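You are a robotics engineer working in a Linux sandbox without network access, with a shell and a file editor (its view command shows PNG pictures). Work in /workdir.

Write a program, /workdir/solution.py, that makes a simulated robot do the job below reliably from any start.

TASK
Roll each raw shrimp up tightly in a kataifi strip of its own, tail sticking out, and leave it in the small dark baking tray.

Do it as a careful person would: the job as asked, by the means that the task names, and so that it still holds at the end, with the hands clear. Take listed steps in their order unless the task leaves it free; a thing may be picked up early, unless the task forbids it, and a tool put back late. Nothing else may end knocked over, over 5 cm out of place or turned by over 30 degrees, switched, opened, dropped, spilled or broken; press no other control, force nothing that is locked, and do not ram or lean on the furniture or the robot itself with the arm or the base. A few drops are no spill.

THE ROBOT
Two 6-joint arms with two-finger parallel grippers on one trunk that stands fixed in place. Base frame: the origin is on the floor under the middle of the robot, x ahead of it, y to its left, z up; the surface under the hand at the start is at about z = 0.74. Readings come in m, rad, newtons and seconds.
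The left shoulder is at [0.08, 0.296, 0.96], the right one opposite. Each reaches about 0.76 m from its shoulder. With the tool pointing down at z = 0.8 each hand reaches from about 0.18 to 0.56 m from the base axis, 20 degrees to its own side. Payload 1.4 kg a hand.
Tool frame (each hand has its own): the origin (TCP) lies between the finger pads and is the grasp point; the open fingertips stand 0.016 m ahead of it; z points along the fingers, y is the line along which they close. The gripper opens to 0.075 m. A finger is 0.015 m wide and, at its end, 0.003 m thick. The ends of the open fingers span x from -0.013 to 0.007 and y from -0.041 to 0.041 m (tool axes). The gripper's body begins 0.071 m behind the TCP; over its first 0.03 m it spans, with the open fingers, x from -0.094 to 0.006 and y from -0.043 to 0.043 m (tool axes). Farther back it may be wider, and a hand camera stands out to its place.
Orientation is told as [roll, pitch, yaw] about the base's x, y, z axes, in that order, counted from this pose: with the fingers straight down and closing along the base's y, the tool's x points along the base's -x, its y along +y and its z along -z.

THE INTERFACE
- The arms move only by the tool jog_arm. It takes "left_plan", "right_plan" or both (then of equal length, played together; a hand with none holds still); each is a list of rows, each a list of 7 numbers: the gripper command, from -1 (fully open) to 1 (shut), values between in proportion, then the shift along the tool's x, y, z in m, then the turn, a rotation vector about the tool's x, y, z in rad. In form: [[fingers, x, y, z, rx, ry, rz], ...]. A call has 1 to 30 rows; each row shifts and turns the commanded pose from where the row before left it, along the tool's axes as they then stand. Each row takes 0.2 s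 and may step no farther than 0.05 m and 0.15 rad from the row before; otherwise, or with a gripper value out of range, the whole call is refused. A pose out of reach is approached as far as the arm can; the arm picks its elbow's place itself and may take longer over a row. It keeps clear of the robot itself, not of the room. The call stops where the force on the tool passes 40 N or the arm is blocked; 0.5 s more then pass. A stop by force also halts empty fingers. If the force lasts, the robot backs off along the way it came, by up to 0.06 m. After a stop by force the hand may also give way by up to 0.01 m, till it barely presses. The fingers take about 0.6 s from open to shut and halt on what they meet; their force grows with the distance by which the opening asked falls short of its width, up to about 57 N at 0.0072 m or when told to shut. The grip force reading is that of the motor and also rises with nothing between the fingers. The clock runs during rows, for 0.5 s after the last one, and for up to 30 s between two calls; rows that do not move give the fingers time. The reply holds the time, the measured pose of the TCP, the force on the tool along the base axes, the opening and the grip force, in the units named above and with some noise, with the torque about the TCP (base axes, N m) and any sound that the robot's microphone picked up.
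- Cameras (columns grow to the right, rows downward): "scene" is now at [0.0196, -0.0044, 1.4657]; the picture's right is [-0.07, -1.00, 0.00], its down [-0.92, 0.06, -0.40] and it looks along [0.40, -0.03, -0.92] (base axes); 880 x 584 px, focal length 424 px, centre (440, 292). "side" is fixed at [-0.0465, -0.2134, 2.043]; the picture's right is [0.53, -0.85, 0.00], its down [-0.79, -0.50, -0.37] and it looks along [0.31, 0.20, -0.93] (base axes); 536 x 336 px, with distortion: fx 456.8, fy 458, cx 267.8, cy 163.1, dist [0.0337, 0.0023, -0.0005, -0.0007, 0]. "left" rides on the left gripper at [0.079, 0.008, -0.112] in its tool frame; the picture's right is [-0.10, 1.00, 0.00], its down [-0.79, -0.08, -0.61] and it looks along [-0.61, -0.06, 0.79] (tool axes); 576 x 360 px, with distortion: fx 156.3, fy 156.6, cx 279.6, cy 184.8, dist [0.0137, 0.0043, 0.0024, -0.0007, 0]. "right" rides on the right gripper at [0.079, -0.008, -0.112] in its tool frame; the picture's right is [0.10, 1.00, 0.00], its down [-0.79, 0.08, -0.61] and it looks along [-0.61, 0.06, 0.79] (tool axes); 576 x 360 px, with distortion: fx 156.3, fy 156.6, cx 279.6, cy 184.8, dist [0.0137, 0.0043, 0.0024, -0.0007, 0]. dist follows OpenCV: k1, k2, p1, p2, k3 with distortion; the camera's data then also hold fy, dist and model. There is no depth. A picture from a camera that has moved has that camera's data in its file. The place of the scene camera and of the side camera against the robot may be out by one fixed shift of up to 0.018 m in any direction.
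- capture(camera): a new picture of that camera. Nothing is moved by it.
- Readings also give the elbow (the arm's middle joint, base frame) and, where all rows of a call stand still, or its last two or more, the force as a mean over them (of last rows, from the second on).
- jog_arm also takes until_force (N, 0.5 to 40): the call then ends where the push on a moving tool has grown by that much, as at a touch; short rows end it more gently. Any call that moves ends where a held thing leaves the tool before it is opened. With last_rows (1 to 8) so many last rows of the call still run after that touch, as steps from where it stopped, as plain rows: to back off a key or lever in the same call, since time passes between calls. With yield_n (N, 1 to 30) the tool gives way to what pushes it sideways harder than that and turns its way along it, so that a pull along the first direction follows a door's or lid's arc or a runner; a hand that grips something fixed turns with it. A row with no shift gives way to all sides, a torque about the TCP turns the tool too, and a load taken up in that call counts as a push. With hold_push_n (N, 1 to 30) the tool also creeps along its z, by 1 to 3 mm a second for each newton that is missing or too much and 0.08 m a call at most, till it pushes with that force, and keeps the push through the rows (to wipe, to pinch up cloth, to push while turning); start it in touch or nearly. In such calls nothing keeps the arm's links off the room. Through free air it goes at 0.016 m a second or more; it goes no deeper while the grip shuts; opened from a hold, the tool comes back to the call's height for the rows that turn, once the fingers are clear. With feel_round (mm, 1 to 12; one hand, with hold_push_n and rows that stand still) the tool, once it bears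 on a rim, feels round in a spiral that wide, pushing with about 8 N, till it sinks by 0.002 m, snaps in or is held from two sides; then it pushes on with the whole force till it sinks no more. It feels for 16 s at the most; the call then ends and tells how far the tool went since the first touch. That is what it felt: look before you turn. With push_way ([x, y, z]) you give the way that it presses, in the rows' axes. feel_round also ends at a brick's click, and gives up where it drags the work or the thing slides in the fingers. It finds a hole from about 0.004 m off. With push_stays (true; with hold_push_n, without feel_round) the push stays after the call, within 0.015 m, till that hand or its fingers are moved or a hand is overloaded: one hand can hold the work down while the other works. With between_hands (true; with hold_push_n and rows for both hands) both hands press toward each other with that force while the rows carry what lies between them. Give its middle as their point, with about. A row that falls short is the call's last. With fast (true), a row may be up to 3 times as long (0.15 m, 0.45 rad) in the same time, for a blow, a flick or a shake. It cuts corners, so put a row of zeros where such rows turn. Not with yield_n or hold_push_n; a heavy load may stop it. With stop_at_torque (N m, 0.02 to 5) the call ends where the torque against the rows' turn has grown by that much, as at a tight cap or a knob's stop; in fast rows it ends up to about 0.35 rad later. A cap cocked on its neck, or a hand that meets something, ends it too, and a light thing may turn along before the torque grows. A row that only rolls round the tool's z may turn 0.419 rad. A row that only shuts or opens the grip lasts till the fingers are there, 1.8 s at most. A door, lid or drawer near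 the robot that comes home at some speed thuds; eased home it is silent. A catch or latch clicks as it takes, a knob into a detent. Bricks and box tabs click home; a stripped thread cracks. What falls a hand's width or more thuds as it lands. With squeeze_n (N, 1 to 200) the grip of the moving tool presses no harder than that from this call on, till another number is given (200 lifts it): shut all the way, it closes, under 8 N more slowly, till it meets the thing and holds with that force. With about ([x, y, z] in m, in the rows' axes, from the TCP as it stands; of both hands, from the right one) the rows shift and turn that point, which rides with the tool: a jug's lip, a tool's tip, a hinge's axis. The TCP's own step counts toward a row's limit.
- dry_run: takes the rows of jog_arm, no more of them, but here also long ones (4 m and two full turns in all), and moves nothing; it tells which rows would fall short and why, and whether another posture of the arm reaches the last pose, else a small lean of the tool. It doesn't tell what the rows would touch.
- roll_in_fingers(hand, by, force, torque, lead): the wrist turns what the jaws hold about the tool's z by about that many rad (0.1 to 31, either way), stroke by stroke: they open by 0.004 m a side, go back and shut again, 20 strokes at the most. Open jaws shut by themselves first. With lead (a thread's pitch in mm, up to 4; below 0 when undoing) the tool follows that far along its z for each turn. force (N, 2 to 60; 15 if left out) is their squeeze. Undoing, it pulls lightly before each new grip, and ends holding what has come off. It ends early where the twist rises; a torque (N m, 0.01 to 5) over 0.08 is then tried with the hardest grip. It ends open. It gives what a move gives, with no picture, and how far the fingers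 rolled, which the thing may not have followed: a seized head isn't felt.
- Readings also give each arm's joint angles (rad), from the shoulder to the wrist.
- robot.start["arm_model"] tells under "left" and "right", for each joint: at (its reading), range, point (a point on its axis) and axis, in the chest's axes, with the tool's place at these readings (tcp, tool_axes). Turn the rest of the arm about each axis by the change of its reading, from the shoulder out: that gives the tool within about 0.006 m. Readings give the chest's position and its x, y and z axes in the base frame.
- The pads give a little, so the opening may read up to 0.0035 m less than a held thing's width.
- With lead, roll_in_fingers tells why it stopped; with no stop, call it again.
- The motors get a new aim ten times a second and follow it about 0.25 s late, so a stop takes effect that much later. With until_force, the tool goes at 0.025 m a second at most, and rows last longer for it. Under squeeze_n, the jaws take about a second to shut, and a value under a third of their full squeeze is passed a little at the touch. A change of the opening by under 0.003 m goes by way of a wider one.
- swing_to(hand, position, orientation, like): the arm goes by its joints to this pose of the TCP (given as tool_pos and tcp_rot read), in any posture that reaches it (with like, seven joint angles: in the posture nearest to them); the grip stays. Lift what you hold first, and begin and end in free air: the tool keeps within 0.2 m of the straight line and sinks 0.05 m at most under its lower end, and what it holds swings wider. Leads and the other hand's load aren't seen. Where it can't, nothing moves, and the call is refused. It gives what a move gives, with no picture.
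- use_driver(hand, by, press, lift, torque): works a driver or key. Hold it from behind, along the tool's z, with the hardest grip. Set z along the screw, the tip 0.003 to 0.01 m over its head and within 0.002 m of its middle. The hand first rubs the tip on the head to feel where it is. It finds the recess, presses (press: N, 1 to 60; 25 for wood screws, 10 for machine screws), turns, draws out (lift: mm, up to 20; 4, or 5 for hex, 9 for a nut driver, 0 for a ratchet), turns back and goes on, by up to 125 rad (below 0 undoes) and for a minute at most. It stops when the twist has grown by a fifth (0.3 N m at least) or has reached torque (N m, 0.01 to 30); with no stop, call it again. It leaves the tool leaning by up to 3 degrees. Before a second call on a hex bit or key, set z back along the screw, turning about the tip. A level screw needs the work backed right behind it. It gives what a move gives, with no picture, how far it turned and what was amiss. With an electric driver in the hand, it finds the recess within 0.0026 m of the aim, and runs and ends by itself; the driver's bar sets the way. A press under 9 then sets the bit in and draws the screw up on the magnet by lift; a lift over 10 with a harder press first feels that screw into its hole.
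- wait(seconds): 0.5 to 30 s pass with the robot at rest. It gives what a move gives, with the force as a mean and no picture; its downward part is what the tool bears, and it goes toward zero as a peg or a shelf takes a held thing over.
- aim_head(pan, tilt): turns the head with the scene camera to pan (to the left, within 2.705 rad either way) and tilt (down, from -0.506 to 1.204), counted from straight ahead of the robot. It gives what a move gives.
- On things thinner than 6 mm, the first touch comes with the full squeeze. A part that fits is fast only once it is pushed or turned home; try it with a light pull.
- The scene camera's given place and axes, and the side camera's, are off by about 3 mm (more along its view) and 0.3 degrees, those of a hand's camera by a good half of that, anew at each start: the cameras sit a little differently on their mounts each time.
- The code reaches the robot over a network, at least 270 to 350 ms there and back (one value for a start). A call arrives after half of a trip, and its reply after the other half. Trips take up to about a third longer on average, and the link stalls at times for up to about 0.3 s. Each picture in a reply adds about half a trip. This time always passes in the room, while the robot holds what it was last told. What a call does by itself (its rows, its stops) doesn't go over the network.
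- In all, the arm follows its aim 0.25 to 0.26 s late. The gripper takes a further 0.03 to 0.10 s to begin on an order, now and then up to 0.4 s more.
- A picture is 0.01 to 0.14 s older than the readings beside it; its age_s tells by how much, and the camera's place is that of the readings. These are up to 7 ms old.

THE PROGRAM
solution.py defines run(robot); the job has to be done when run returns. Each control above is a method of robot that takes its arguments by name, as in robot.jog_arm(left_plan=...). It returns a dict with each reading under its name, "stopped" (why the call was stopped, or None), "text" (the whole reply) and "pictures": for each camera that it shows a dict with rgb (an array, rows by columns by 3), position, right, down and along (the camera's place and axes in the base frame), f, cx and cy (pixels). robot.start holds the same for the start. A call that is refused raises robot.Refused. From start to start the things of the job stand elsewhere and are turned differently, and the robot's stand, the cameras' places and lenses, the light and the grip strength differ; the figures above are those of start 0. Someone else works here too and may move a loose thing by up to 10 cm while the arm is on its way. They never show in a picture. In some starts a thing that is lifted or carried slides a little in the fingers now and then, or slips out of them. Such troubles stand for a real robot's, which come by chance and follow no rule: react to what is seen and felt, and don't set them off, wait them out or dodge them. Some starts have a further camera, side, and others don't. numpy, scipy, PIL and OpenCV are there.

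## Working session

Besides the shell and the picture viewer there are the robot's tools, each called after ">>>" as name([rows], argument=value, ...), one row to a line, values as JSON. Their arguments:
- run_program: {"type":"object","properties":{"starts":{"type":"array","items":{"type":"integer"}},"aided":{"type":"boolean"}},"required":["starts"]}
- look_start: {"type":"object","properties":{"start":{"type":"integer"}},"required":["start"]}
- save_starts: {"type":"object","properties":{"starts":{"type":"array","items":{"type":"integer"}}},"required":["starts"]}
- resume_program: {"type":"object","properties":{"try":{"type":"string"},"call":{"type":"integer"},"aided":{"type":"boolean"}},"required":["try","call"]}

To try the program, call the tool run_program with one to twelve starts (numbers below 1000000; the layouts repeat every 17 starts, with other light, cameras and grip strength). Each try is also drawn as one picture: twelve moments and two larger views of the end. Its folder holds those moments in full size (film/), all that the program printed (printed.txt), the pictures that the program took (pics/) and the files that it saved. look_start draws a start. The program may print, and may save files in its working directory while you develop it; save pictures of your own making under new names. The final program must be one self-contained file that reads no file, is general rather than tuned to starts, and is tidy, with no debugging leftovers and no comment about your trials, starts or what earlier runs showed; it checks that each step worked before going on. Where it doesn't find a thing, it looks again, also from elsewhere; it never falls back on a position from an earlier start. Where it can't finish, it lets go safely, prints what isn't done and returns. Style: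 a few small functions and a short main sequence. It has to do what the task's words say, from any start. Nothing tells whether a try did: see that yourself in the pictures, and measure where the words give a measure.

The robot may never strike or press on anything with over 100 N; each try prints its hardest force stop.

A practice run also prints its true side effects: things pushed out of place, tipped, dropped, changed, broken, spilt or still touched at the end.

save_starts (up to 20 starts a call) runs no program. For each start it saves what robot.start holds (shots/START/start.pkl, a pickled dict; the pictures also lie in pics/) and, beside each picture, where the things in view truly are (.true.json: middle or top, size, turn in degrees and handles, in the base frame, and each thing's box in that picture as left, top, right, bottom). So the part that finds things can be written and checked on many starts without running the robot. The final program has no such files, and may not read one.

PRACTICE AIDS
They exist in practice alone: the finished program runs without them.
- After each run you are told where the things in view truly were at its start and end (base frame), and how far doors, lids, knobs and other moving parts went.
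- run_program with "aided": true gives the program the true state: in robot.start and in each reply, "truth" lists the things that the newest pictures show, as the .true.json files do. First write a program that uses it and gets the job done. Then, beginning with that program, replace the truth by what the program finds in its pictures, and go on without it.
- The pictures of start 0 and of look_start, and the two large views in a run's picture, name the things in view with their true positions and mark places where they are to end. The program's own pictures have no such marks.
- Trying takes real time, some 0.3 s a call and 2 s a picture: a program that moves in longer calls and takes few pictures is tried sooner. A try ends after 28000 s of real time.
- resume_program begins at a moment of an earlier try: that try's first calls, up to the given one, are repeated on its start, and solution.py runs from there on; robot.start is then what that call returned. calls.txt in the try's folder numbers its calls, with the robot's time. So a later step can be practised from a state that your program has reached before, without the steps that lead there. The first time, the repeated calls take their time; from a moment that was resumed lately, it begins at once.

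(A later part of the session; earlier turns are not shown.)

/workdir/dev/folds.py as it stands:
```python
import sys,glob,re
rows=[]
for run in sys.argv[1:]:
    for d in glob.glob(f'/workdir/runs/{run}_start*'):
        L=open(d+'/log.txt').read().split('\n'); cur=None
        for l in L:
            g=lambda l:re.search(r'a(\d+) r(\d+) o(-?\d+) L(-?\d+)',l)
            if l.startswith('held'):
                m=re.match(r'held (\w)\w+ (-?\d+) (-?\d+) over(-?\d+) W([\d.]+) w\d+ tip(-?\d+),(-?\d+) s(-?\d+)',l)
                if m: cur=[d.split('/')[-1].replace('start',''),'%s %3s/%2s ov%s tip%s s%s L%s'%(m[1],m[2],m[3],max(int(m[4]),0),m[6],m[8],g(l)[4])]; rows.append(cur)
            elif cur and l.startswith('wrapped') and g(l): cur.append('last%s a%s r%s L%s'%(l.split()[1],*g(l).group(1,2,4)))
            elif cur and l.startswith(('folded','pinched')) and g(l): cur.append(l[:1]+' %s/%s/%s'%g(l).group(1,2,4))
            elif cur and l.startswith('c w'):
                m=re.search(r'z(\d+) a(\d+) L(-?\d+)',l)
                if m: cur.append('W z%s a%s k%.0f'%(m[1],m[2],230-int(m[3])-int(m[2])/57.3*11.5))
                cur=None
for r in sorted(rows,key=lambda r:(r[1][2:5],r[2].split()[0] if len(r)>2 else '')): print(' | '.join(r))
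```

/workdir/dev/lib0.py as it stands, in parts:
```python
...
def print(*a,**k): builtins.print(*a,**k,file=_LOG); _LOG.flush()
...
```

>>> run_program(starts=[34,51,35,36,40,41,28,29,32,26,30,25], aided=true)

```text
start 34: the program ran to its end; ended at 693 s after 372 calls; force stops 0; side effects: none; picture: runs/048_start34/film.png
truly, at the start (base frame, m): small dark baking tray top [0.34, -0.235, 0.744], turned -90.0 degrees; buttered kataifi strip middle [0.333, 0.093, 0.763], its own corners [[0.218, 0.114, 0.761], [0.218, 0.074, 0.761], [0.449, 0.074, 0.763], [0.449, 0.11, 0.763]], 100% lying open; buttered kataifi strip middle [0.331, -0.037, 0.763], its own corners [[0.216, -0.017, 0.761], [0.217, -0.054, 0.761], [0.445, -0.058, 0.763], [0.448, -0.019, 0.763]], 100% lying open; straightened raw shrimp middle [0.297, 0.328, 0.755], turned -34.0 degrees; straightened raw shrimp middle [0.473, 0.328, 0.75], turned -76.0 degrees; blue shrimp dish middle [0.289, 0.304, 0.746], turned -83.0 degrees; pastry board middle [0.363, 0.027, 0.751], turned -91.0 degrees; small dark baking tray middle [0.34, -0.235, 0.747], turned -90.0 degrees; recipe leaflet middle [0.612, 0.05, 0.873], turned -89.0 degrees
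truly, at the end (base frame, m): small dark baking tray top [0.337, -0.243, 0.744], turned -89.0 degrees; buttered kataifi strip middle [0.379, -0.193, 0.761], its own corners [[0.351, -0.185, 0.745], [0.39, -0.19, 0.745], [0.4, -0.199, 0.773], [0.369, -0.188, 0.772]], 24% lying open; buttered kataifi strip middle [0.292, -0.303, 0.759], its own corners [[0.319, -0.302, 0.747], [0.282, -0.306, 0.745], [0.267, -0.312, 0.767], [0.302, -0.309, 0.763]], 25% lying open; straightened raw shrimp middle [0.359, -0.197, 0.758], turned 2.0 degrees; straightened raw shrimp middle [0.31, -0.296, 0.759], turned -174.0 degrees; blue shrimp dish middle [0.289, 0.304, 0.746], turned -83.0 degrees; small dark baking tray middle [0.337, -0.243, 0.747], turned -89.0 degrees; sealed dough carton middle [0.6, -0.328, 0.765], turned -94.0 degrees; pastry board middle [0.363, 0.027, 0.751], turned -91.0 degrees

start 51: the program ran to its end; ended at 641 s after 343 calls; force stops 0; side effects: none; picture: runs/048_start51/film.png
truly, at the start (base frame, m): small dark baking tray top [0.34, -0.235, 0.744], turned -90.0 degrees; buttered kataifi strip middle [0.333, 0.093, 0.763], its own corners [[0.219, 0.114, 0.761], [0.218, 0.074, 0.761], [0.449, 0.074, 0.763], [0.449, 0.109, 0.763]], 100% lying open; buttered kataifi strip middle [0.331, -0.037, 0.763], its own corners [[0.216, -0.017, 0.761], [0.217, -0.054, 0.761], [0.445, -0.058, 0.763], [0.448, -0.019, 0.763]], 100% lying open; straightened raw shrimp middle [0.297, 0.328, 0.755], turned -34.0 degrees; straightened raw shrimp middle [0.473, 0.328, 0.75], turned -76.0 degrees; pastry board middle [0.363, 0.027, 0.751], turned -91.0 degrees; blue shrimp dish middle [0.289, 0.304, 0.746], turned -83.0 degrees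; small dark baking tray middle [0.34, -0.235, 0.747], turned -90.0 degrees; recipe leaflet middle [0.612, 0.05, 0.873], turned -89.0 degrees
truly, at the end (base frame, m): small dark baking tray top [0.34, -0.23, 0.744], turned -89.0 degrees; buttered kataifi strip middle [0.381, -0.164, 0.761], its own corners [[0.367, -0.162, 0.745], [0.408, -0.161, 0.745], [0.397, -0.166, 0.772], [0.364, -0.163, 0.774]], 24% lying open; buttered kataifi strip middle [0.3, -0.288, 0.761], its own corners [[0.313, -0.281, 0.745], [0.276, -0.285, 0.745], [0.279, -0.29, 0.773], [0.319, -0.291, 0.77]], 21% lying open; straightened raw shrimp middle [0.322, -0.284, 0.76], turned 177.0 degrees; straightened raw shrimp middle [0.354, -0.168, 0.758], turned 1.0 degrees; blue shrimp dish middle [0.289, 0.304, 0.746], turned -83.0 degrees; small dark baking tray middle [0.34, -0.23, 0.747], turned -89.0 degrees; sealed dough carton middle [0.6, -0.328, 0.765], turned -94.0 degrees; pastry board middle [0.363, 0.027, 0.751], turned -91.0 degrees

start 35: the program ran to its end; ended at 1078 s after 541 calls; force stops 15, the hardest at 61 N; side effects: kw tray was pushed out of place; picture: runs/048_start35/film.png
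truly, at the start (base frame, m): small dark baking tray top [0.49, -0.285, 0.744], turned -90.0 degrees; buttered kataifi strip middle [0.483, 0.05, 0.763], its own corners [[0.368, 0.068, 0.761], [0.368, 0.028, 0.761], [0.599, 0.034, 0.763], [0.598, 0.07, 0.763]], 100% lying open; buttered kataifi strip middle [0.484, -0.079, 0.763], its own corners [[0.368, -0.062, 0.761], [0.371, -0.099, 0.761], [0.598, -0.097, 0.763], [0.6, -0.058, 0.763]], 100% lying open; straightened raw shrimp middle [0.324, 0.179, 0.75], turned -88.0 degrees; straightened raw shrimp middle [0.537, 0.289, 0.755], turned -134.0 degrees; blue shrimp dish middle [0.536, 0.257, 0.746], turned -112.0 degrees; pastry board middle [0.515, -0.014, 0.751], turned -89.0 degrees; small dark baking tray middle [0.49, -0.285, 0.747], turned -90.0 degrees
truly, at the end (base frame, m): small dark baking tray top [0.428, -0.422, 0.744], turned -81.0 degrees; buttered kataifi strip middle [0.481, -0.465, 0.759], its own corners [[0.481, -0.443, 0.769], [0.502, -0.472, 0.766], [0.448, -0.43, 0.747], [0.419, -0.451, 0.746]], 46% lying open; buttered kataifi strip middle [0.392, -0.372, 0.757], its own corners [[0.423, -0.375, 0.753], [0.391, -0.383, 0.755], [0.367, -0.399, 0.753], [0.405, -0.402, 0.755]], 30% lying open; straightened raw shrimp middle [0.382, -0.371, 0.759], turned 13.0 degrees; straightened raw shrimp middle [0.512, -0.467, 0.757], turned 170.0 degrees; small dark baking tray middle [0.428, -0.422, 0.747], turned -81.0 degrees; blue shrimp dish middle [0.536, 0.257, 0.746], turned -112.0 degrees
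Not done: roll 2, since the strip does not wind up
Not done: roll 1, since the strip does not wind up

start 36: the program ran to its end; ended at 568 s after 319 calls; force stops 0; side effects: none; picture: runs/048_start36/film.png
truly, at the start (base frame, m): small dark baking tray top [0.49, -0.385, 0.744], turned -90.0 degrees; buttered kataifi strip middle [0.463, -0.051, 0.763], its own corners [[0.349, -0.026, 0.761], [0.347, -0.066, 0.761], [0.577, -0.074, 0.763], [0.579, -0.038, 0.763]], 100% lying open; buttered kataifi strip middle [0.457, -0.181, 0.763], its own corners [[0.342, -0.156, 0.761], [0.342, -0.194, 0.761], [0.569, -0.205, 0.763], [0.573, -0.166, 0.763]], 100% lying open; straightened raw shrimp middle [0.664, 0.167, 0.75], turned -136.0 degrees; straightened raw shrimp middle [0.418, 0.185, 0.755], turned 17.0 degrees; blue shrimp dish middle [0.434, 0.151, 0.746], turned -98.0 degrees; pastry board middle [0.491, -0.117, 0.751], turned -93.0 degrees; small dark baking tray middle [0.49, -0.385, 0.747], turned -90.0 degrees
truly, at the end (base frame, m): small dark baking tray top [0.489, -0.384, 0.744], turned -90.0 degrees; buttered kataifi strip middle [0.464, -0.057, 0.765], its own corners [[0.417, -0.03, 0.766], [0.411, -0.07, 0.766], [0.567, -0.08, 0.763], [0.563, -0.045, 0.763]], 90% lying open; buttered kataifi strip middle [0.429, -0.321, 0.759], its own corners [[0.45, -0.311, 0.764], [0.413, -0.312, 0.764], [0.397, -0.331, 0.747], [0.435, -0.34, 0.747]], 26% lying open; straightened raw shrimp middle [0.453, -0.323, 0.758], turned -177.0 degrees; straightened raw shrimp middle [0.408, -0.027, 0.777], turned -98.0 degrees; small dark baking tray middle [0.489, -0.384, 0.747], turned -90.0 degrees; blue shrimp dish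 middle [0.434, 0.151, 0.746], turned -98.0 degrees
Not done: roll 2, since the strip's end cannot be folded over the shrimp

start 40: the program ran to its end; ended at 675 s after 346 calls; force stops 0; side effects: none; picture: runs/048_start40/film.png
truly, at the start (base frame, m): small dark baking tray top [0.44, -0.335, 0.744], turned -90.0 degrees; buttered kataifi strip middle [0.383, -0.012, 0.763], its own corners [[0.268, 0.004, 0.761], [0.269, -0.036, 0.761], [0.499, -0.025, 0.763], [0.498, 0.011, 0.763]], 100% lying open; buttered kataifi strip middle [0.388, -0.141, 0.763], its own corners [[0.271, -0.127, 0.761], [0.275, -0.164, 0.761], [0.502, -0.156, 0.763], [0.503, -0.117, 0.763]], 100% lying open; straightened raw shrimp middle [0.428, 0.214, 0.755], turned 86.0 degrees; straightened raw shrimp middle [0.466, 0.187, 0.755], turned -100.0 degrees; blue shrimp dish middle [0.402, 0.21, 0.746], turned -97.0 degrees; pastry board middle [0.417, -0.076, 0.751], turned -88.0 degrees; small dark baking tray middle [0.44, -0.335, 0.747], turned -90.0 degrees; recipe leaflet middle [0.697, 0.074, 0.873], turned -87.0 degrees
truly, at the end (base frame, m): small dark baking tray top [0.438, -0.341, 0.744], turned -91.0 degrees; buttered kataifi strip middle [0.481, -0.406, 0.761], its own corners [[0.459, -0.419, 0.755], [0.499, -0.413, 0.761], [0.502, -0.399, 0.745], [0.466, -0.399, 0.745]], 21% lying open; buttered kataifi strip middle [0.377, -0.272, 0.761], its own corners [[0.396, -0.258, 0.765], [0.359, -0.263, 0.76], [0.35, -0.275, 0.745], [0.388, -0.281, 0.745]], 22% lying open; straightened raw shrimp middle [0.455, -0.409, 0.763], turned 6.0 degrees; straightened raw shrimp middle [0.396, -0.274, 0.763], turned -175.0 degrees; blue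 shrimp dish middle [0.403, 0.21, 0.746], turned -97.0 degrees; small dark baking tray middle [0.438, -0.341, 0.747], turned -91.0 degrees; pastry board middle [0.417, -0.076, 0.751], turned -88.0 degrees

start 41: the program ran to its end; ended at 799 s after 414 calls; force stops 0; side effects: none; picture: runs/048_start41/film.png
truly, at the start (base frame, m): small dark baking tray top [0.49, -0.385, 0.744], turned -90.0 degrees; buttered kataifi strip middle [0.439, -0.016, 0.763], its own corners [[0.325, 0.013, 0.761], [0.322, -0.027, 0.761], [0.552, -0.042, 0.763], [0.555, -0.006, 0.763]], 100% lying open; buttered kataifi strip middle [0.428, -0.145, 0.763], its own corners [[0.314, -0.117, 0.761], [0.314, -0.154, 0.761], [0.54, -0.172, 0.763], [0.545, -0.134, 0.763]], 100% lying open; straightened raw shrimp middle [0.498, 0.246, 0.756], turned -158.0 degrees; straightened raw shrimp middle [0.368, 0.177, 0.75], turned 135.0 degrees; pastry board middle [0.464, -0.083, 0.751], turned -95.0 degrees; small dark baking tray middle [0.49, -0.385, 0.747], turned -90.0 degrees; blue shrimp dish middle [0.529, 0.192, 0.746], turned -85.0 degrees
truly, at the end (base frame, m): small dark baking tray top [0.481, -0.434, 0.744], turned -98.0 degrees; buttered kataifi strip middle [0.485, -0.499, 0.758], its own corners [[0.46, -0.503, 0.755], [0.498, -0.512, 0.754], [0.501, -0.501, 0.745], [0.466, -0.498, 0.745]], 25% lying open; buttered kataifi strip middle [0.43, -0.381, 0.759], its own corners [[0.458, -0.374, 0.748], [0.422, -0.38, 0.75], [0.393, -0.378, 0.745], [0.428, -0.395, 0.746]], 27% lying open; straightened raw shrimp middle [0.501, -0.498, 0.761], turned 176.0 degrees; straightened raw shrimp middle [0.454, -0.387, 0.759], turned 176.0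 degrees; small dark baking tray middle [0.481, -0.434, 0.747], turned -98.0 degrees; blue shrimp dish middle [0.529, 0.192, 0.746], turned -85.0 degrees; pastry board middle [0.464, -0.083, 0.751], turned -95.0 degrees

start 28: the program ran to its end; ended at 676 s after 360 calls; force stops 0; side effects: none; picture: runs/048_start28/film.png
truly, at the start (base frame, m): small dark baking tray top [0.44, -0.335, 0.744], turned -90.0 degrees; buttered kataifi strip middle [0.388, -0.001, 0.763], its own corners [[0.272, -0.003, 0.761], [0.279, -0.042, 0.761], [0.505, 0.002, 0.763], [0.499, 0.038, 0.763]], 100% lying open; buttered kataifi strip middle [0.411, -0.129, 0.763], its own corners [[0.294, -0.131, 0.761], [0.303, -0.167, 0.761], [0.526, -0.127, 0.763], [0.522, -0.089, 0.763]], 100% lying open; straightened raw shrimp middle [0.29, 0.175, 0.75], turned -66.0 degrees; straightened raw shrimp middle [0.424, 0.272, 0.755], turned 19.0 degrees; blue shrimp dish middle [0.443, 0.225, 0.746], turned -90.0 degrees; pastry board middle [0.43, -0.06, 0.751], turned -80.0 degrees; small dark baking tray middle [0.44, -0.335, 0.747], turned -90.0 degrees
truly, at the end (base frame, m): small dark baking tray top [0.44, -0.346, 0.744], turned -91.0 degrees; buttered kataifi strip middle [0.479, -0.413, 0.761], its own corners [[0.458, -0.424, 0.762], [0.497, -0.426, 0.76], [0.496, -0.403, 0.745], [0.46, -0.405, 0.745]], 23% lying open; buttered kataifi strip middle [0.408, -0.286, 0.759], its own corners [[0.44, -0.277, 0.769], [0.405, -0.274, 0.755], [0.38, -0.289, 0.745], [0.418, -0.298, 0.745]], 28% lying open; straightened raw shrimp middle [0.39, -0.288, 0.761], turned -6.0 degrees; straightened raw shrimp middle [0.456, -0.414, 0.765], turned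 4.0 degrees; small dark baking tray middle [0.44, -0.346, 0.747], turned -91.0 degrees; blue shrimp dish middle [0.443, 0.225, 0.746], turned -90.0 degrees; pastry board middle [0.43, -0.06, 0.751], turned -80.0 degrees

start 29: the program ran to its end; ended at 644 s after 331 calls; force stops 0; side effects: none; picture: runs/048_start29/film.png
truly, at the start (base frame, m): small dark baking tray top [0.44, -0.185, 0.744], turned -90.0 degrees; buttered kataifi strip middle [0.413, 0.173, 0.763], its own corners [[0.298, 0.193, 0.761], [0.297, 0.153, 0.761], [0.528, 0.155, 0.763], [0.529, 0.191, 0.763]], 100% lying open; buttered kataifi strip middle [0.412, 0.043, 0.763], its own corners [[0.296, 0.063, 0.761], [0.298, 0.026, 0.761], [0.525, 0.023, 0.763], [0.528, 0.062, 0.763]], 100% lying open; straightened raw shrimp middle [0.524, 0.391, 0.75], turned -124.0 degrees; straightened raw shrimp middle [0.39, 0.378, 0.755], turned -96.0 degrees; blue shrimp dish middle [0.356, 0.381, 0.746], turned -92.0 degrees; pastry board middle [0.443, 0.108, 0.751], turned -91.0 degrees; small dark baking tray middle [0.44, -0.185, 0.747], turned -90.0 degrees; recipe leaflet middle [0.704, 0.091, 0.873], turned -90.0 degrees
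truly, at the end (base frame, m): small dark baking tray top [0.439, -0.193, 0.744], turned -90.0 degrees; buttered kataifi strip middle [0.483, -0.257, 0.759], its own corners [[0.482, -0.258, 0.75], [0.52, -0.249, 0.745], [0.452, -0.236, 0.745], [0.488, -0.241, 0.745]], 34% lying open; buttered kataifi strip middle [0.411, -0.127, 0.761], its own corners [[0.428, -0.128, 0.773], [0.391, -0.125, 0.771], [0.393, -0.129, 0.745], [0.432, -0.132, 0.745]], 18% lying open; straightened raw shrimp middle [0.386, -0.131, 0.76], turned 1.0 degrees; straightened raw shrimp middle [0.475, -0.262, 0.759], turned 0.0 degrees; blue shrimp dish middle [0.356, 0.381, 0.746], turned -92.0 degrees; small dark baking tray middle [0.439, -0.193, 0.747], turned -90.0 degrees; pastry board middle [0.443, 0.108, 0.751], turned -91.0 degrees

start 32: the program ran to its end; ended at 705 s after 359 calls; force stops 0; side effects: none; picture: runs/048_start32/film.png
truly, at the start (base frame, m): small dark baking tray top [0.49, -0.285, 0.744], turned -90.0 degrees; buttered kataifi strip middle [0.424, 0.05, 0.763], its own corners [[0.308, 0.066, 0.761], [0.309, 0.026, 0.761], [0.54, 0.036, 0.763], [0.539, 0.072, 0.763]], 100% lying open; buttered kataifi strip middle [0.427, -0.08, 0.763], its own corners [[0.311, -0.064, 0.761], [0.314, -0.101, 0.761], [0.541, -0.095, 0.763], [0.543, -0.056, 0.763]], 100% lying open; straightened raw shrimp middle [0.409, 0.26, 0.755], turned 48.0 degrees; straightened raw shrimp middle [0.615, 0.235, 0.75], turned 66.0 degrees; pastry board middle [0.457, -0.014, 0.751], turned -88.0 degrees; blue shrimp dish middle [0.437, 0.282, 0.746], turned -107.0 degrees; small dark baking tray middle [0.49, -0.285, 0.747], turned -90.0 degrees
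truly, at the end (base frame, m): small dark baking tray top [0.49, -0.291, 0.744], turned -91.0 degrees; buttered kataifi strip middle [0.534, -0.354, 0.763], its own corners [[0.523, -0.345, 0.767], [0.563, -0.342, 0.773], [0.547, -0.372, 0.76], [0.512, -0.376, 0.758]], 25% lying open; buttered kataifi strip middle [0.429, -0.226, 0.759], its own corners [[0.45, -0.211, 0.759], [0.413, -0.215, 0.757], [0.408, -0.241, 0.745], [0.447, -0.243, 0.745]], 21% lying open; straightened raw shrimp middle [0.515, -0.353, 0.759], turned 2.0 degrees; straightened raw shrimp middle [0.45, -0.227, 0.761], turned -177.0 degrees; blue shrimp dish middle [0.437, 0.282, 0.746], turned -107.0 degrees; small dark baking tray middle [0.49, -0.291, 0.747], turned -91.0 degrees; pastry board middle [0.457, -0.014, 0.751], turned -88.0 degrees

start 26: the program ran to its end; ended at 620 s after 352 calls; force stops 7, the hardest at 92 N; side effects: none; picture: runs/048_start26/film.png
truly, at the start (base frame, m): small dark baking tray top [0.39, -0.335, 0.744], turned -90.0 degrees; buttered kataifi strip middle [0.373, -0.002, 0.763], its own corners [[0.257, 0.017, 0.761], [0.257, -0.024, 0.761], [0.488, -0.018, 0.763], [0.488, 0.018, 0.763]], 100% lying open; buttered kataifi strip middle [0.374, -0.132, 0.763], its own corners [[0.258, -0.114, 0.761], [0.26, -0.151, 0.761], [0.487, -0.149, 0.763], [0.489, -0.11, 0.763]], 100% lying open; straightened raw shrimp middle [0.265, 0.213, 0.75], turned 89.0 degrees; straightened raw shrimp middle [0.537, 0.231, 0.75], turned 84.0 degrees; blue shrimp dish middle [0.39, 0.22, 0.746], turned -90.0 degrees; pastry board middle [0.404, -0.067, 0.751], turned -90.0 degrees; small dark baking tray middle [0.39, -0.335, 0.747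], turned -90.0 degrees; recipe leaflet middle [0.656, -0.063, 0.873], turned -91.0 degrees
truly, at the end (base frame, m): small dark baking tray top [0.39, -0.336, 0.744], turned -90.0 degrees; buttered kataifi strip middle [0.377, 0.0, 0.764], its own corners [[0.261, 0.019, 0.762], [0.261, -0.021, 0.762], [0.493, -0.014, 0.763], [0.483, 0.02, 0.766]], 100% lying open; buttered kataifi strip middle [0.346, -0.402, 0.761], its own corners [[0.372, -0.394, 0.745], [0.335, -0.396, 0.745], [0.323, -0.406, 0.77], [0.362, -0.406, 0.775]], 24% lying open; straightened raw shrimp middle [0.319, -0.4, 0.761], turned 1.0 degrees; straightened raw shrimp middle [0.456, 0.024, 0.774], turned -87.0 degrees; blue shrimp dish middle [0.39, 0.22, 0.746], turned -90.0 degrees; small dark baking tray middle [0.39, -0.336, 0.747], turned -90.0 degrees; sealed dough carton middle [0.65, -0.428, 0.765], turned -94.0 degrees; pastry board middle [0.405, -0.067, 0.751], turned -90.0 degrees
Not done: roll 2, since the strip's end cannot be folded over the shrimp

start 30: the program ran to its end; ended at 427 s after 247 calls; force stops 0; side effects: none; picture: runs/048_start30/film.png
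truly, at the start (base frame, m): small dark baking tray top [0.39, -0.185, 0.744], turned -90.0 degrees; buttered kataifi strip middle [0.36, 0.178, 0.763], its own corners [[0.245, 0.201, 0.761], [0.244, 0.161, 0.761], [0.475, 0.157, 0.763], [0.476, 0.192, 0.763]], 100% lying open; buttered kataifi strip middle [0.355, 0.048, 0.763], its own corners [[0.24, 0.071, 0.761], [0.241, 0.034, 0.761], [0.468, 0.025, 0.763], [0.472, 0.064, 0.763]], 100% lying open; straightened raw shrimp middle [0.335, 0.368, 0.756], turned -42.0 degrees; straightened raw shrimp middle [0.426, 0.38, 0.755], turned -85.0 degrees; pastry board middle [0.388, 0.112, 0.751], turned -92.0 degrees; small dark baking tray middle [0.39, -0.185, 0.747], turned -90.0 degrees; blue shrimp dish middle [0.392, 0.376, 0.746], turned -81.0 degrees; recipe leaflet middle [0.65, 0.107, 0.873], turned -88.0 degrees
truly, at the end (base frame, m): small dark baking tray top [0.39, -0.185, 0.744], turned -90.0 degrees; buttered kataifi strip middle [0.314, -0.005, 0.759], its own corners [[0.284, -0.103, 0.741], [0.323, -0.101, 0.744], [0.355, 0.069, 0.786], [0.32, 0.074, 0.784]], 91% lying open; buttered kataifi strip middle [0.357, -0.009, 0.772], its own corners [[0.374, 0.009, 0.764], [0.345, -0.013, 0.763], [0.343, -0.032, 0.787], [0.361, -0.001, 0.778]], 30% lying open; straightened raw shrimp middle [0.319, 0.066, 0.775], turned -7.0 degrees; straightened raw shrimp middle [0.426, 0.38, 0.755], turned -85.0 degrees; blue shrimp dish middle [0.392, 0.376, 0.746], turned -81.0 degrees; small dark baking tray middle [0.39, -0.185, 0.747], turned -90.0 degrees; sealed dough carton middle [0.65, -0.278, 0.765], turned -94.0 degrees; pastry board middle [0.389, 0.112, 0.751], turned -92.0 degrees
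Not done: roll 1, since the folded shrimp slipped out of the fingers
Not done: roll 2, since the folded shrimp is not to be seen

start 25: the program ran to its end; ended at 686 s after 358 calls; force stops 0; side effects: none; picture: runs/048_start25/film.png
truly, at the start (base frame, m): small dark baking tray top [0.39, -0.335, 0.744], turned -90.0 degrees; buttered kataifi strip middle [0.368, -0.009, 0.763], its own corners [[0.252, 0.006, 0.761], [0.253, -0.034, 0.761], [0.484, -0.023, 0.763], [0.483, 0.013, 0.763]], 100% lying open; buttered kataifi strip middle [0.372, -0.139, 0.763], its own corners [[0.256, -0.125, 0.761], [0.259, -0.162, 0.761], [0.487, -0.154, 0.763], [0.487, -0.115, 0.763]], 100% lying open; straightened raw shrimp middle [0.335, 0.216, 0.755], turned 37.0 degrees; straightened raw shrimp middle [0.461, 0.174, 0.75], turned -122.0 degrees; blue shrimp dish middle [0.314, 0.199, 0.746], turned -84.0 degrees; pastry board middle [0.401, -0.073, 0.751], turned -88.0 degrees; small dark baking tray middle [0.39, -0.335, 0.747], turned -90.0 degrees; recipe leaflet middle [0.656, -0.032, 0.873], turned -88.0 degrees
truly, at the end (base frame, m): small dark baking tray top [0.389, -0.341, 0.744], turned -90.0 degrees; buttered kataifi strip middle [0.434, -0.278, 0.76], its own corners [[0.411, -0.29, 0.745], [0.45, -0.294, 0.745], [0.457, -0.271, 0.771], [0.424, -0.268, 0.767]], 21% lying open; buttered kataifi strip middle [0.354, -0.406, 0.76], its own corners [[0.37, -0.388, 0.745], [0.333, -0.393, 0.745], [0.338, -0.416, 0.769], [0.377, -0.409, 0.77]], 21% lying open; straightened raw shrimp middle [0.419, -0.282, 0.761], turned 1.0 degrees; straightened raw shrimp middle [0.334, -0.405, 0.763], turned 5.0 degrees; small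 dark baking tray middle [0.389, -0.341, 0.747], turned -90.0 degrees; blue shrimp dish middle [0.314, 0.199, 0.746], turned -84.0 degrees; sealed dough carton middle [0.65, -0.428, 0.765], turned -94.0 degrees; pastry board middle [0.401, -0.073, 0.751], turned -88.0 degrees
```

```bash
cd /workdir; python3 dev/brief.py 048 | cut -c1-1100; cd dev; python3 folds.py 048 | cut -c1-150
```

```text
25 cycles:10 p p wr a213 r29 L163 fo a275 r16 L163 pi25 a283 r13 L160 ov a332 r14 L152 le a337 r11 L151 [337 L151/155 g16 k12 o-3] [497 L112/114 g21 k14 o-12] [625 L78/79 g20 k17 o-2] [778 L33/37 g25 k24 o-1] [848 L13/21 g22 k25 o-1] p wr a200 r30 L165 fo a275 r19 L166 pi25 a292 r13 L161 ov a289 r12 L166 le a291 r16 L164 pi25 a289 r15 L162 ov a339 r16 L143 le a320 r14 L149 [320 L149/152 g16 k17 o-8] [471 L118/118 g20 k14 o-5] [591 L86/87 g20 k17 o-1] [707 L52/56 g17 k24 o-7] [843 L10/17 g26 k30 o-10] [845 L13/21 g23 k26 o-2]
26 cycles:10 p p wr a207 r38 L159 fo a286 r19 L161 pi25 a304 r15 L157 ov a346 r14 L142 le a317 r13 L154 [317 L154/164 g15 k13 o7] [423 L128/134 g20 k15 o9] [552 L91/98 g24 k22 o10] [681 L60/68 g22 k22 o12] [754 L40/45 g22 k24 o15] [871 L5/22 g21 k27 o14] p STOP left  3  the force on the tool passed its limit at 40 N STOP left  4  the force on the tool passed its limit at 41 N STOP left  5  the force on the tool passed its limit at 40 N STOP left  4  the force on the tool passed its limit at 50 N STOP left  4  the force on the tool passed its limit at 54 N STOP left  4  the force on the tool passed its limit at 92 N STOP left  4  the force on the tool passed its limit at 40 N wr a83 r63 L161 fo a84 r62 L162 NONE roll 41 NONE roll 42 NONE roll 43 NONE roll 44 NONE roll 45 STUCK the strip's end cannot be folded over the shrimp [151 L5/21 g21 k195 o14] STOP left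  14  the arm was blocked STOP left  19  the arm was blocked
28 cycles:10 p p wr a194 r47 L156 fo a291 r24 L158 pi26 a296 r21 L153 ov a346 r20 L137 le a320 r12 L145 [320 L145/152 g16 k21 o-20] [456 L110/117 g22 k25 o-4] [549 L81/85 g22 k32 o-12] [683 L47/50 g20 k35 o-11] [814 L4/17 g30 k43 o-12] p p wr a193 r46 L163 fo a284 r22 L167 pi25 a295 r19 L159 ov a317 r19 L135 le a297 r19 L149 pi25 a298 r17 L147 ov a352 r20 L139 le a291 r15 L146 [292 L146/154 g15 k26 o-10] [374 L126/131 g19 k29 o18] [546 L75/79 g26 k39 o-7] [686 L41/47 g16 k40 o3] [792 L9/22 g19 k44 o2] [w+6 814 L3/20 g30 k44 o-11]
29 cycles:10 p wr a195 r49 L159 fo a291 r18 L160 pi26 a295 r18 L158 ov a351 r19 L143 le a326 r10 L148 [326 L148/155 g16 k17 o4] [500 L110/110 g25 k15 o11] [625 L76/79 g19 k19 o4] [790 L30/33 g31 k24 o6] [882 L-1/19 g23 k30 o5] p wr a193 r49 L159 fo a290 r26 L161 pi26 a298 r20 L153 ov a304 r19 L129 le a234 r20 L151 pi26 a231 r17 L146 ov a295 r17 L119 le a298 r21 L134 [298 L134/142 g13 k36 o18] [365 L106/109 g22 k51 o-20] [501 L66/76 g25 k59 o-26] [634 L32/33 g21 k61 o-24] [684 L24/32 g16 k58 o-26] [w+4 881 L0/18 g23 k29 o6]
30 cycles:10 p wr a191 r33 L160 fo a221 r17 L160 pi25 a216 r13 L161 STOP right  10  the held thing left the tool ov a94 r141 L-128 STUCK the folded shrimp slipped out of the fingers p wr a193 r32 L161 fo a131 r18 L161 pi21 a140 r18 L169 ov a122 r15 L161 le a142 r13 L167 NONE roll 25 NONE roll 26 NONE roll 27 NONE roll 28 NONE roll 29 STUCK the folded shrimp is not to be seen
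32 cycles:10 p p wr a202 r42 L157 fo a287 r25 L156 pi24 a295 r22 L153 ov a334 r21 L135 le a311 r15 L144 [311 L144/151 g14 k24 o-3] [443 L111/114 g22 k27 o0] [595 L71/74 g26 k32 o0] [690 L47/54 g15 k33 o1] [801 L14/17 g23 k37 o2] p wr a193 r50 L159 fo a290 r22 L162 pi25 a296 r17 L158 ov a302 r18 L134 le a273 r18 L150 pi25 a279 r16 L146 ov a347 r16 L138 le a340 r13 L143 [340 L143/147 g18 k19 o3] [499 L108/114 g20 k17 o-12] [588 L71/77 g26 k33 o-9] [693 L47/52 g18 k32 o-7] [859 L-2/25 g29 k37 o-8] [938 L-22/22 g25 k36 o-7] [1159 L14/15 g23 k-39 o2]
34 cycles:10 p wr a203 r30 L159 fo a267 r20 L160 pi27 a274 r14 L156 ov a333 r16 L146 le a292 r18 L150 [292 L150/160 g16 k22 o-6] [322 L135/141 g19 k31 o-5] [450 L100/104 g26 k37 o-14] [595 L64/68 g24 k39 o-11] [699 L39/46 g18 k39 o-12] [690 L39/46 g18 k41 o-14] [721 L32/41 g16 k41 o-14] [838 L-5/21 g30 k46 o-11] p wr a190 r38 L160 fo a286 r18 L160 pi26 a301 r14 L158 ov a296 r16 L159 le a294 r15 L161 pi26 a304 r14 L156 ov a342 r15 L147 le a308 r13 L150 [308 L150/160 g16 k18 o-10] [448 L116/119 g23 k21 o-3] [549 L87/92 g20 k26 o-8] [725 L46/50 g18 k26 o-7] [889 L-9/18 g39 k36 o-9] [836 L-6/18 g31 k47 o-11]
35 cycles:10 p p wr a187 r46 L158 fo a295 r19 L159 pi25 a293 r17 L155 ov a345 r19 L138 le a297 r14 L145 [297 L145/152 g16 k26 o-12] [442 L111/117 g21 k28 o-8] [572 L68/72 g24 k40 o-3] [768 L20/23 g32 k40 o-7] p wr a181 r47 L162 fo a208 r13 L166 pi25 a231 r13 L166 ov a255 r14 L142 le a234 r15 L156 pi27 a235 r15 L152 ov a294 r12 L142 le a281 r13 L149 [281 L149/164 g17 k25 o-16] [w-4 339 L130/135 g21 k32 o-22] [455 L104/108 g17 k32 o4] MISSED 2 NONE roll 44 NONE roll 46 NONE roll 48 NONE roll 50 [457 L81/94 g40 k54 o25] STOP right  14  the force on the tool passed its limit at 44 MISSED 0 [w-24 452 L80/63 g41 k56 o24] STOP right  7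  the force on the tool passed its limit at 44  MISSED 0 STOP right  4  the force on the tool passed its limit at 47  STOP right  6  the force on the tool passed its limit at 50  [w+17 394 L90/82 g35 k60 o20] STOP right  8  the force on the tool passed its limit at 43  MISSED 0 [w-7 423 L77/89 g55 k66 o12] STOP right  6  the force on the tool passed its limit at 46  MISSED 0 STOP right  5  the force on the tool passed its limit at 52  [w-12 425 L77/74 g56 k66 
36 cycles:10 p p p wr a185 r49 L155 fo a274 r20 L155 pi26 a288 r13 L152 ov a347 r12 L145 le a328 r10 L149 [328 L149/157 g16 k15 o-4] [423 L127/128 g19 k16 o7] [566 L89/95 g21 k20 o5] [702 L54/62 g20 k23 o7] [835 L11/19 g25 k31 o17] p wr a172 r52 L134 fo a321 r14 L160 NONE roll 36 NONE roll 37 NONE roll 38 NONE roll 39 NONE roll 40 STUCK the strip's end cannot be folded over the shrimp [475 L11/16 g25 k120 o17]
40 cycles:10 p p wr a193 r45 L152 fo a290 r21 L152 pi25 a296 r20 L150 ov a340 r18 L132 le a329 r15 L136 [329 L136/139 g12 k28 o-8] [447 L103/111 g21 k34 o-1] [591 L68/70 g20 k35 o-1] [711 L32/37 g19 k43 o4] [808 L3/21 g22 k46 o6] p wr a183 r51 L150 fo a246 r16 L150 pi25 a255 r12 L151 ov a256 r11 L142 le a245 r17 L157 pi25 a231 r10 L154 ov a297 r11 L137 le a270 r11 L146 [270 L146/149 g15 k30 o-4] [394 L121/121 g17 k29 o-6] [549 L67/76 g24 k46 o6] [716 L26/32 g18 k48 o9] [781 L8/24 g20 k48 o9] [808 L2/19 g21 k47 o6]
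41 cycles:10 p p wr a199 r40 L162 fo a289 r26 L153 pi25 a289 r26 L149 ov a330 r24 L122 le a303 r22 L137 [303 L137/148 g14 k32 o-1] [408 L107/112 g25 k40 o7] [555 L67/68 g25 k45 o16] [651 L40/46 g16 k49 o21] [742 L12/16 g27 k55 o24] p p wr a191 r48 L157 fo a290 r20 L159 pi25 a282 r16 L152 ov a306 r15 L131 le a292 r17 L143 pi25 a290 r16 L141 ov a346 r15 L136 le a310 r19 L146 [310 L146/152 g16 k22 o-2] [297 L145/151 g18 k26 o2] [352 L124/133 g18 k36 o-6] [422 L97/107 g24 k46 o-2] [w-32 573 L54/70 g43 k54 o12] MISSED 20 [555 L61/71 g40 k51 o-7] [w-13 653 L44/49 g17 k45 o-2] [804 L-1/26 g19 k51 o-4] [779 L-2/31 g23 k59 o-4] NONE roll 62 NONE wall 63 NONE wall 64 NONE roll 66 [763 L4/15 g44 k57 o22]
51 cycles:10 p wr a207 r32 L157 fo a284 r15 L159 pi25 a295 r15 L158 ov a343 r16 L147 le a319 r11 L150 [319 L150/156 g16 k16 o-13] [431 L127/126 g18 k14 o-8] [569 L89/90 g19 k20 o3] [691 L53/54 g18 k27 o4] [869 L1/21 g32 k31 o7] p wr a208 r24 L162 fo a268 r15 L162 pi25 a274 r13 L158 ov a270 r13 L159 le a272 r13 L159 pi25 a270 r13 L154 ov a323 r13 L148 le a307 r12 L149 [307 L149/152 g17 k20 o6] [432 L124/124 g18 k17 o4] [556 L89/90 g19 k23 o25] [716 L48/49 g20 k26 o11] [889 L-6/18 g23 k33 o13] [w+4 867 L0/19 g33 k33 o7]
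048_26 | l  -5/10 ov0 tip9 s73 L161
048_26 | l  -5/10 ov0 tip10 s67 L163
048_26 | l  -5/10 ov0 tip18 s65 L164
048_26 | l  -5/10 ov0 tip5 s27 L196 | W z17 a151 k195
048_51 | r  -5/ 5 ov0 tip10 s79 L159 | last40 a207 r32 L157 | f 284/15/159 | p 295/15/158 | W z12 a319 k16
048_51 | l  -5/ 5 ov0 tip8 s76 L163 | last40 a208 r24 L162 | f 268/15/162 | p 274/13/158 | p 270/13/154 | W z13 a307 k19
048_34 | r  -5/ 5 ov0 tip8 s67 L160 | last40 a203 r30 L159 | f 267/20/160 | p 274/14/156 | W z13 a292 k21
048_34 | l  -5/ 5 ov0 tip9 s68 L160 | last40 a190 r38 L160 | f 286/18/160 | p 301/14/158 | p 304/14/156 | W z12 a308 k18
048_30 | l  -5/10 ov0 tip8 s86 L160 | last40 a191 r33 L160 | f 221/17/160 | p 216/13/161
048_30 | l  -5/ 5 ov0 tip9 s77 L162 | last40 a193 r32 L161 | f 131/18/161 | p 140/18/169
048_26 | r  -5/ 5 ov0 tip11 s66 L161 | last40 a207 r38 L159 | f 286/19/161 | p 304/15/157 | W z13 a317 k12
048_26 | l  -5/10 ov0 tip62 s71 L161 | last40 a83 r63 L161 | f 84/62/162
048_25 | r  -5/ 5 ov0 tip9 s63 L163 | last40 a213 r29 L163 | f 275/16/163 | p 283/13/160 | W z14 a337 k11
048_25 | r  -5/14 ov0 tip9 s63 L166 | last40 a200 r30 L165 | f 275/19/166 | p 292/13/161 | p 289/15/162 | W z14 a320 k17
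048_40 | r -35/ 5 ov17 tip16 s68 L163 | last20 a183 r51 L150 | f 246/16/150 | p 255/12/151 | p 231/10/154 | W z14 a270 k30
048_36 | r -40/ 5 ov0 tip-16 s20 L160
048_36 | r -40/ 5 ov0 tip-13 s23 L160
048_36 | r -40/ 5 ov0 tip-9 s27 L160
048_36 | r -40/ 5 ov0 tip-10 s26 L160 | W z14 a115 k196
048_36 | r -40/ 5 ov16 tip17 s64 L146 | last10 a172 r52 L134 | f 321/14/160
048_35 | r -40/ 5 ov17 tip14 s82 L160 | last10 a187 r46 L158 | f 295/19/159 | p 293/17/155 | W z12 a297 k25
048_35 | l -40/ 5 ov18 tip17 s79 L164 | last10 a181 r47 L162 | f 208/13/166 | p 231/13/166 | p 235/15/152 | W z16 a281 k25
048_28 | r -40/ 5 ov18 tip15 s70 L158 | last20 a194 r47 L156 | f 291/24/158 | p 296/21/153 | W z12 a320 k21
048_28 | r -40/ 5 ov16 tip18 s59 L167 | last20 a193 r46 L163 | f 284/22/167 | p 295/19/159 | p 298/17/147 | W z11 a292 k25
048_36 | r -40/ 5 ov19 tip16 s65 L160 | last20 a185 r49 L155 | f 274/20/155 | p 288/13/152 | W z12 a328 k15
048_29 | l -40/ 5 ov20 tip15 s69 L161 | last20 a195 r49 L159 | f 291/18/160 | p 295/18/158 | W z12 a326 k17
048_29 | l -40/ 5 ov19 tip17 s68 L161 | last20 a193 r49 L159 | f 290/26/161 | p 298/20/153 | p 231/17/146 | W z22 a298 k36
048_32 | l -40/ 5 ov18 tip16 s65 L163 | last20 a193 r50 L159 | f 290/22/162 | p 296/17/158 | p 279/16/146 | W z14 a340 k19
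048_41 | r -40/10 ov14 tip14 s61 L160 | last20 a191 r48 L157 | f 290/20/159 | p 282/16/152 | p 290/16/141 | W z15 a310 k22
048_40 | r -40/ 5 ov19 tip17 s66 L166 | last29 a193 r45 L152 | f 290/21/152 | p 296/20/150 | W z17 a329 k28
048_32 | r -40/10 ov18 tip16 s64 L162 | last29 a202 r42 L157 | f 287/25/156 | p 295/22/153 | W z14 a311 k24
048_41 | r -40/10 ov19 tip15 s61 L163 | last29 a199 r40 L162 | f 289/26/153 | p 289/26/149 | W z17 a303 k32
```

```bash
cd /workdir/runs; grep -B2 -A1 STOP 048_start26/calls.log | head -14 | cut -c1-150; grep -B1 STOP 048_start26/calls.log | tail -5 | cut -c1-150; python3 - <<'E'
import glob,re,numpy as np
R=[]
for f in glob.glob('/workdir/runs/048_*/calls.log'):
    for l in open(f):
        a=[np.array(x.split(),float) for x in re.findall(r'\[([^\]]*)\]',l)]
        if a[0][2]>800: R.append((a[2][2],np.linalg.norm(a[3]),'STOP' in l))
R=np.array(R)
for lo,hi in ((0,25),(25,30),(30,35),(35,40),(40,50),(50,70),(70,180)):
    s=R[(R[:,0]>=lo)&(R[:,0]<hi)]
    if len(s): print(lo,hi,len(s),np.percentile(s[:,1],[50,90,100]).round(),s[:,2].sum())
E
grep -n "^pick left \[-7" 048_start34/log.txt 048_start51/log.txt
```

```text
456.9 l n3 [490.   -2.6 767. ] [-90.   4.  11.] q [ 36.  76.  26.  70.  80. -52.] F [-1.  2.  1.] w22.4 [-72.  -2.   8.] 
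458.5 l n3 [489.5  -1.2 766.5] [-90.   4.  11.] q [ 36.  75.  27.  70.  80. -52.] F [ 4. -4.  4.] w22.1 [-72.  -4.   8.] 
460.5 l n3 [495.4  -5.3 770.7] [-90.   3.  12.] q [ 36.  75.  26.  70.  79. -52.] F [ 3. -3. -1.] w22.1 [-78.   0.   4.] STOP
463.2 l n9 [482.1  -4.6 777.2] [-90.   4.  11.] q [ 37.  70.  35.  67.  80. -51.] F [-6.  5.  1.] w0.0 [-64.  -0.  -2.] 
--
488.3 l n4 [475.6   1.8 797.4] [-90.   5.  10.] q [ 37.  68.  34.  71.  80. -51.] F [-0.  0.  0.] w20.0 [-55.  -9. -22.] 
490.6 l n5 [469.7   7.8 796.5] [-90.   7.   8.] q [ 37.  71.  29.  76.  80. -51.] F [ 2. -2. -1.] w74.9 [-49. -15. -22.] 
495.1 l n4 [474.3   6.5 768.4] [-85.   7.   8.] q [ 37.  75.  27.  73.  80. -47.] F [-7.  5.  3.] w24.2 [-50. -15.   7.] STOP
496.7 l n4 [468.5  11.5 760.4] [-91.   8.   7.] q [ 37.  76.  28.  74.  80. -52.] F [-1. -1. 22.] w21.6 [-44. -20.  15.] 
--
515.7 l n9 [471.3  11.8 760.6] [-90.   6.   7.] q [ 37.  71.  37.  68.  81. -52.] F [ 6. -0. 10.] w1.3 [-47. -19.  14.] 
517.5 l n4 [466.2   4.6 781.6] [-91.   7.   9.] q [ 37.  71.  32.  73.  79. -51.] F [ 6. -4. -1.] w20.3 [-42. -12.  -7.] 
519.3 l n5 [471.5   5.1 779.9] [-90.   7.   8.] q [ 37.  74.  28.  75.  80. -51.] F [-1.  1. -2.] w74.9 [-54. -13.  -7.] STOP
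523.3 l n4 [462.3  18.6 758.1] [-90.   9.   5.] q [ 37.  75.  30.  75.  81. -52.] F [-5.  4.  1.] w22.1 [-42. -25.  15.] STOP
529.3 l n12 [429.6  43.  702.2] [-85.  15.  -5.] q [ 38.  94.   7.  89.  84. -47.] F [-0. -0. -2.] w22.1 [ -8. -50.  71.] STOP
--
608.3 r n9 [ 309.9 -400.6  979.1] [-0. -0.  0.] q [-20.  10.  90.  80.  88. -18.] F [-0. -0. -2.] w60.3 
612.5 l n14 [579.6 259.3 950.1] [-5.  1. 18.] q [ 5. 66.  2. 89. 89.  2.] F [-4.  0. -5.] w50.2 STOP
617.7 l n19 [305.  301.5 972.1] [-1.  1.  1.] q [  1.  -1. 103.  73.  90.   1.] F [-2. -1. -1.] w50.2 STOP
0 25 12 [5. 7. 7.] 1.0
25 30 8 [5. 7. 8.] 1.0
30 35 10 [5. 7. 9.] 0.0
35 40 7 [7. 8. 8.] 0.0
40 50 30 [6. 8. 9.] 1.0
50 70 118 [6. 7. 9.] 1.0
70 180 695 [3. 5. 7.] 1.0
048_start34/log.txt:5:pick left [-78.   0.  10.] floor -5.5 z7.1 w20.7 w20.7
048_start51/log.txt:34:pick left [-75.   0.  10.] floor -5.6 z6.7 w20.7 w20.7
```

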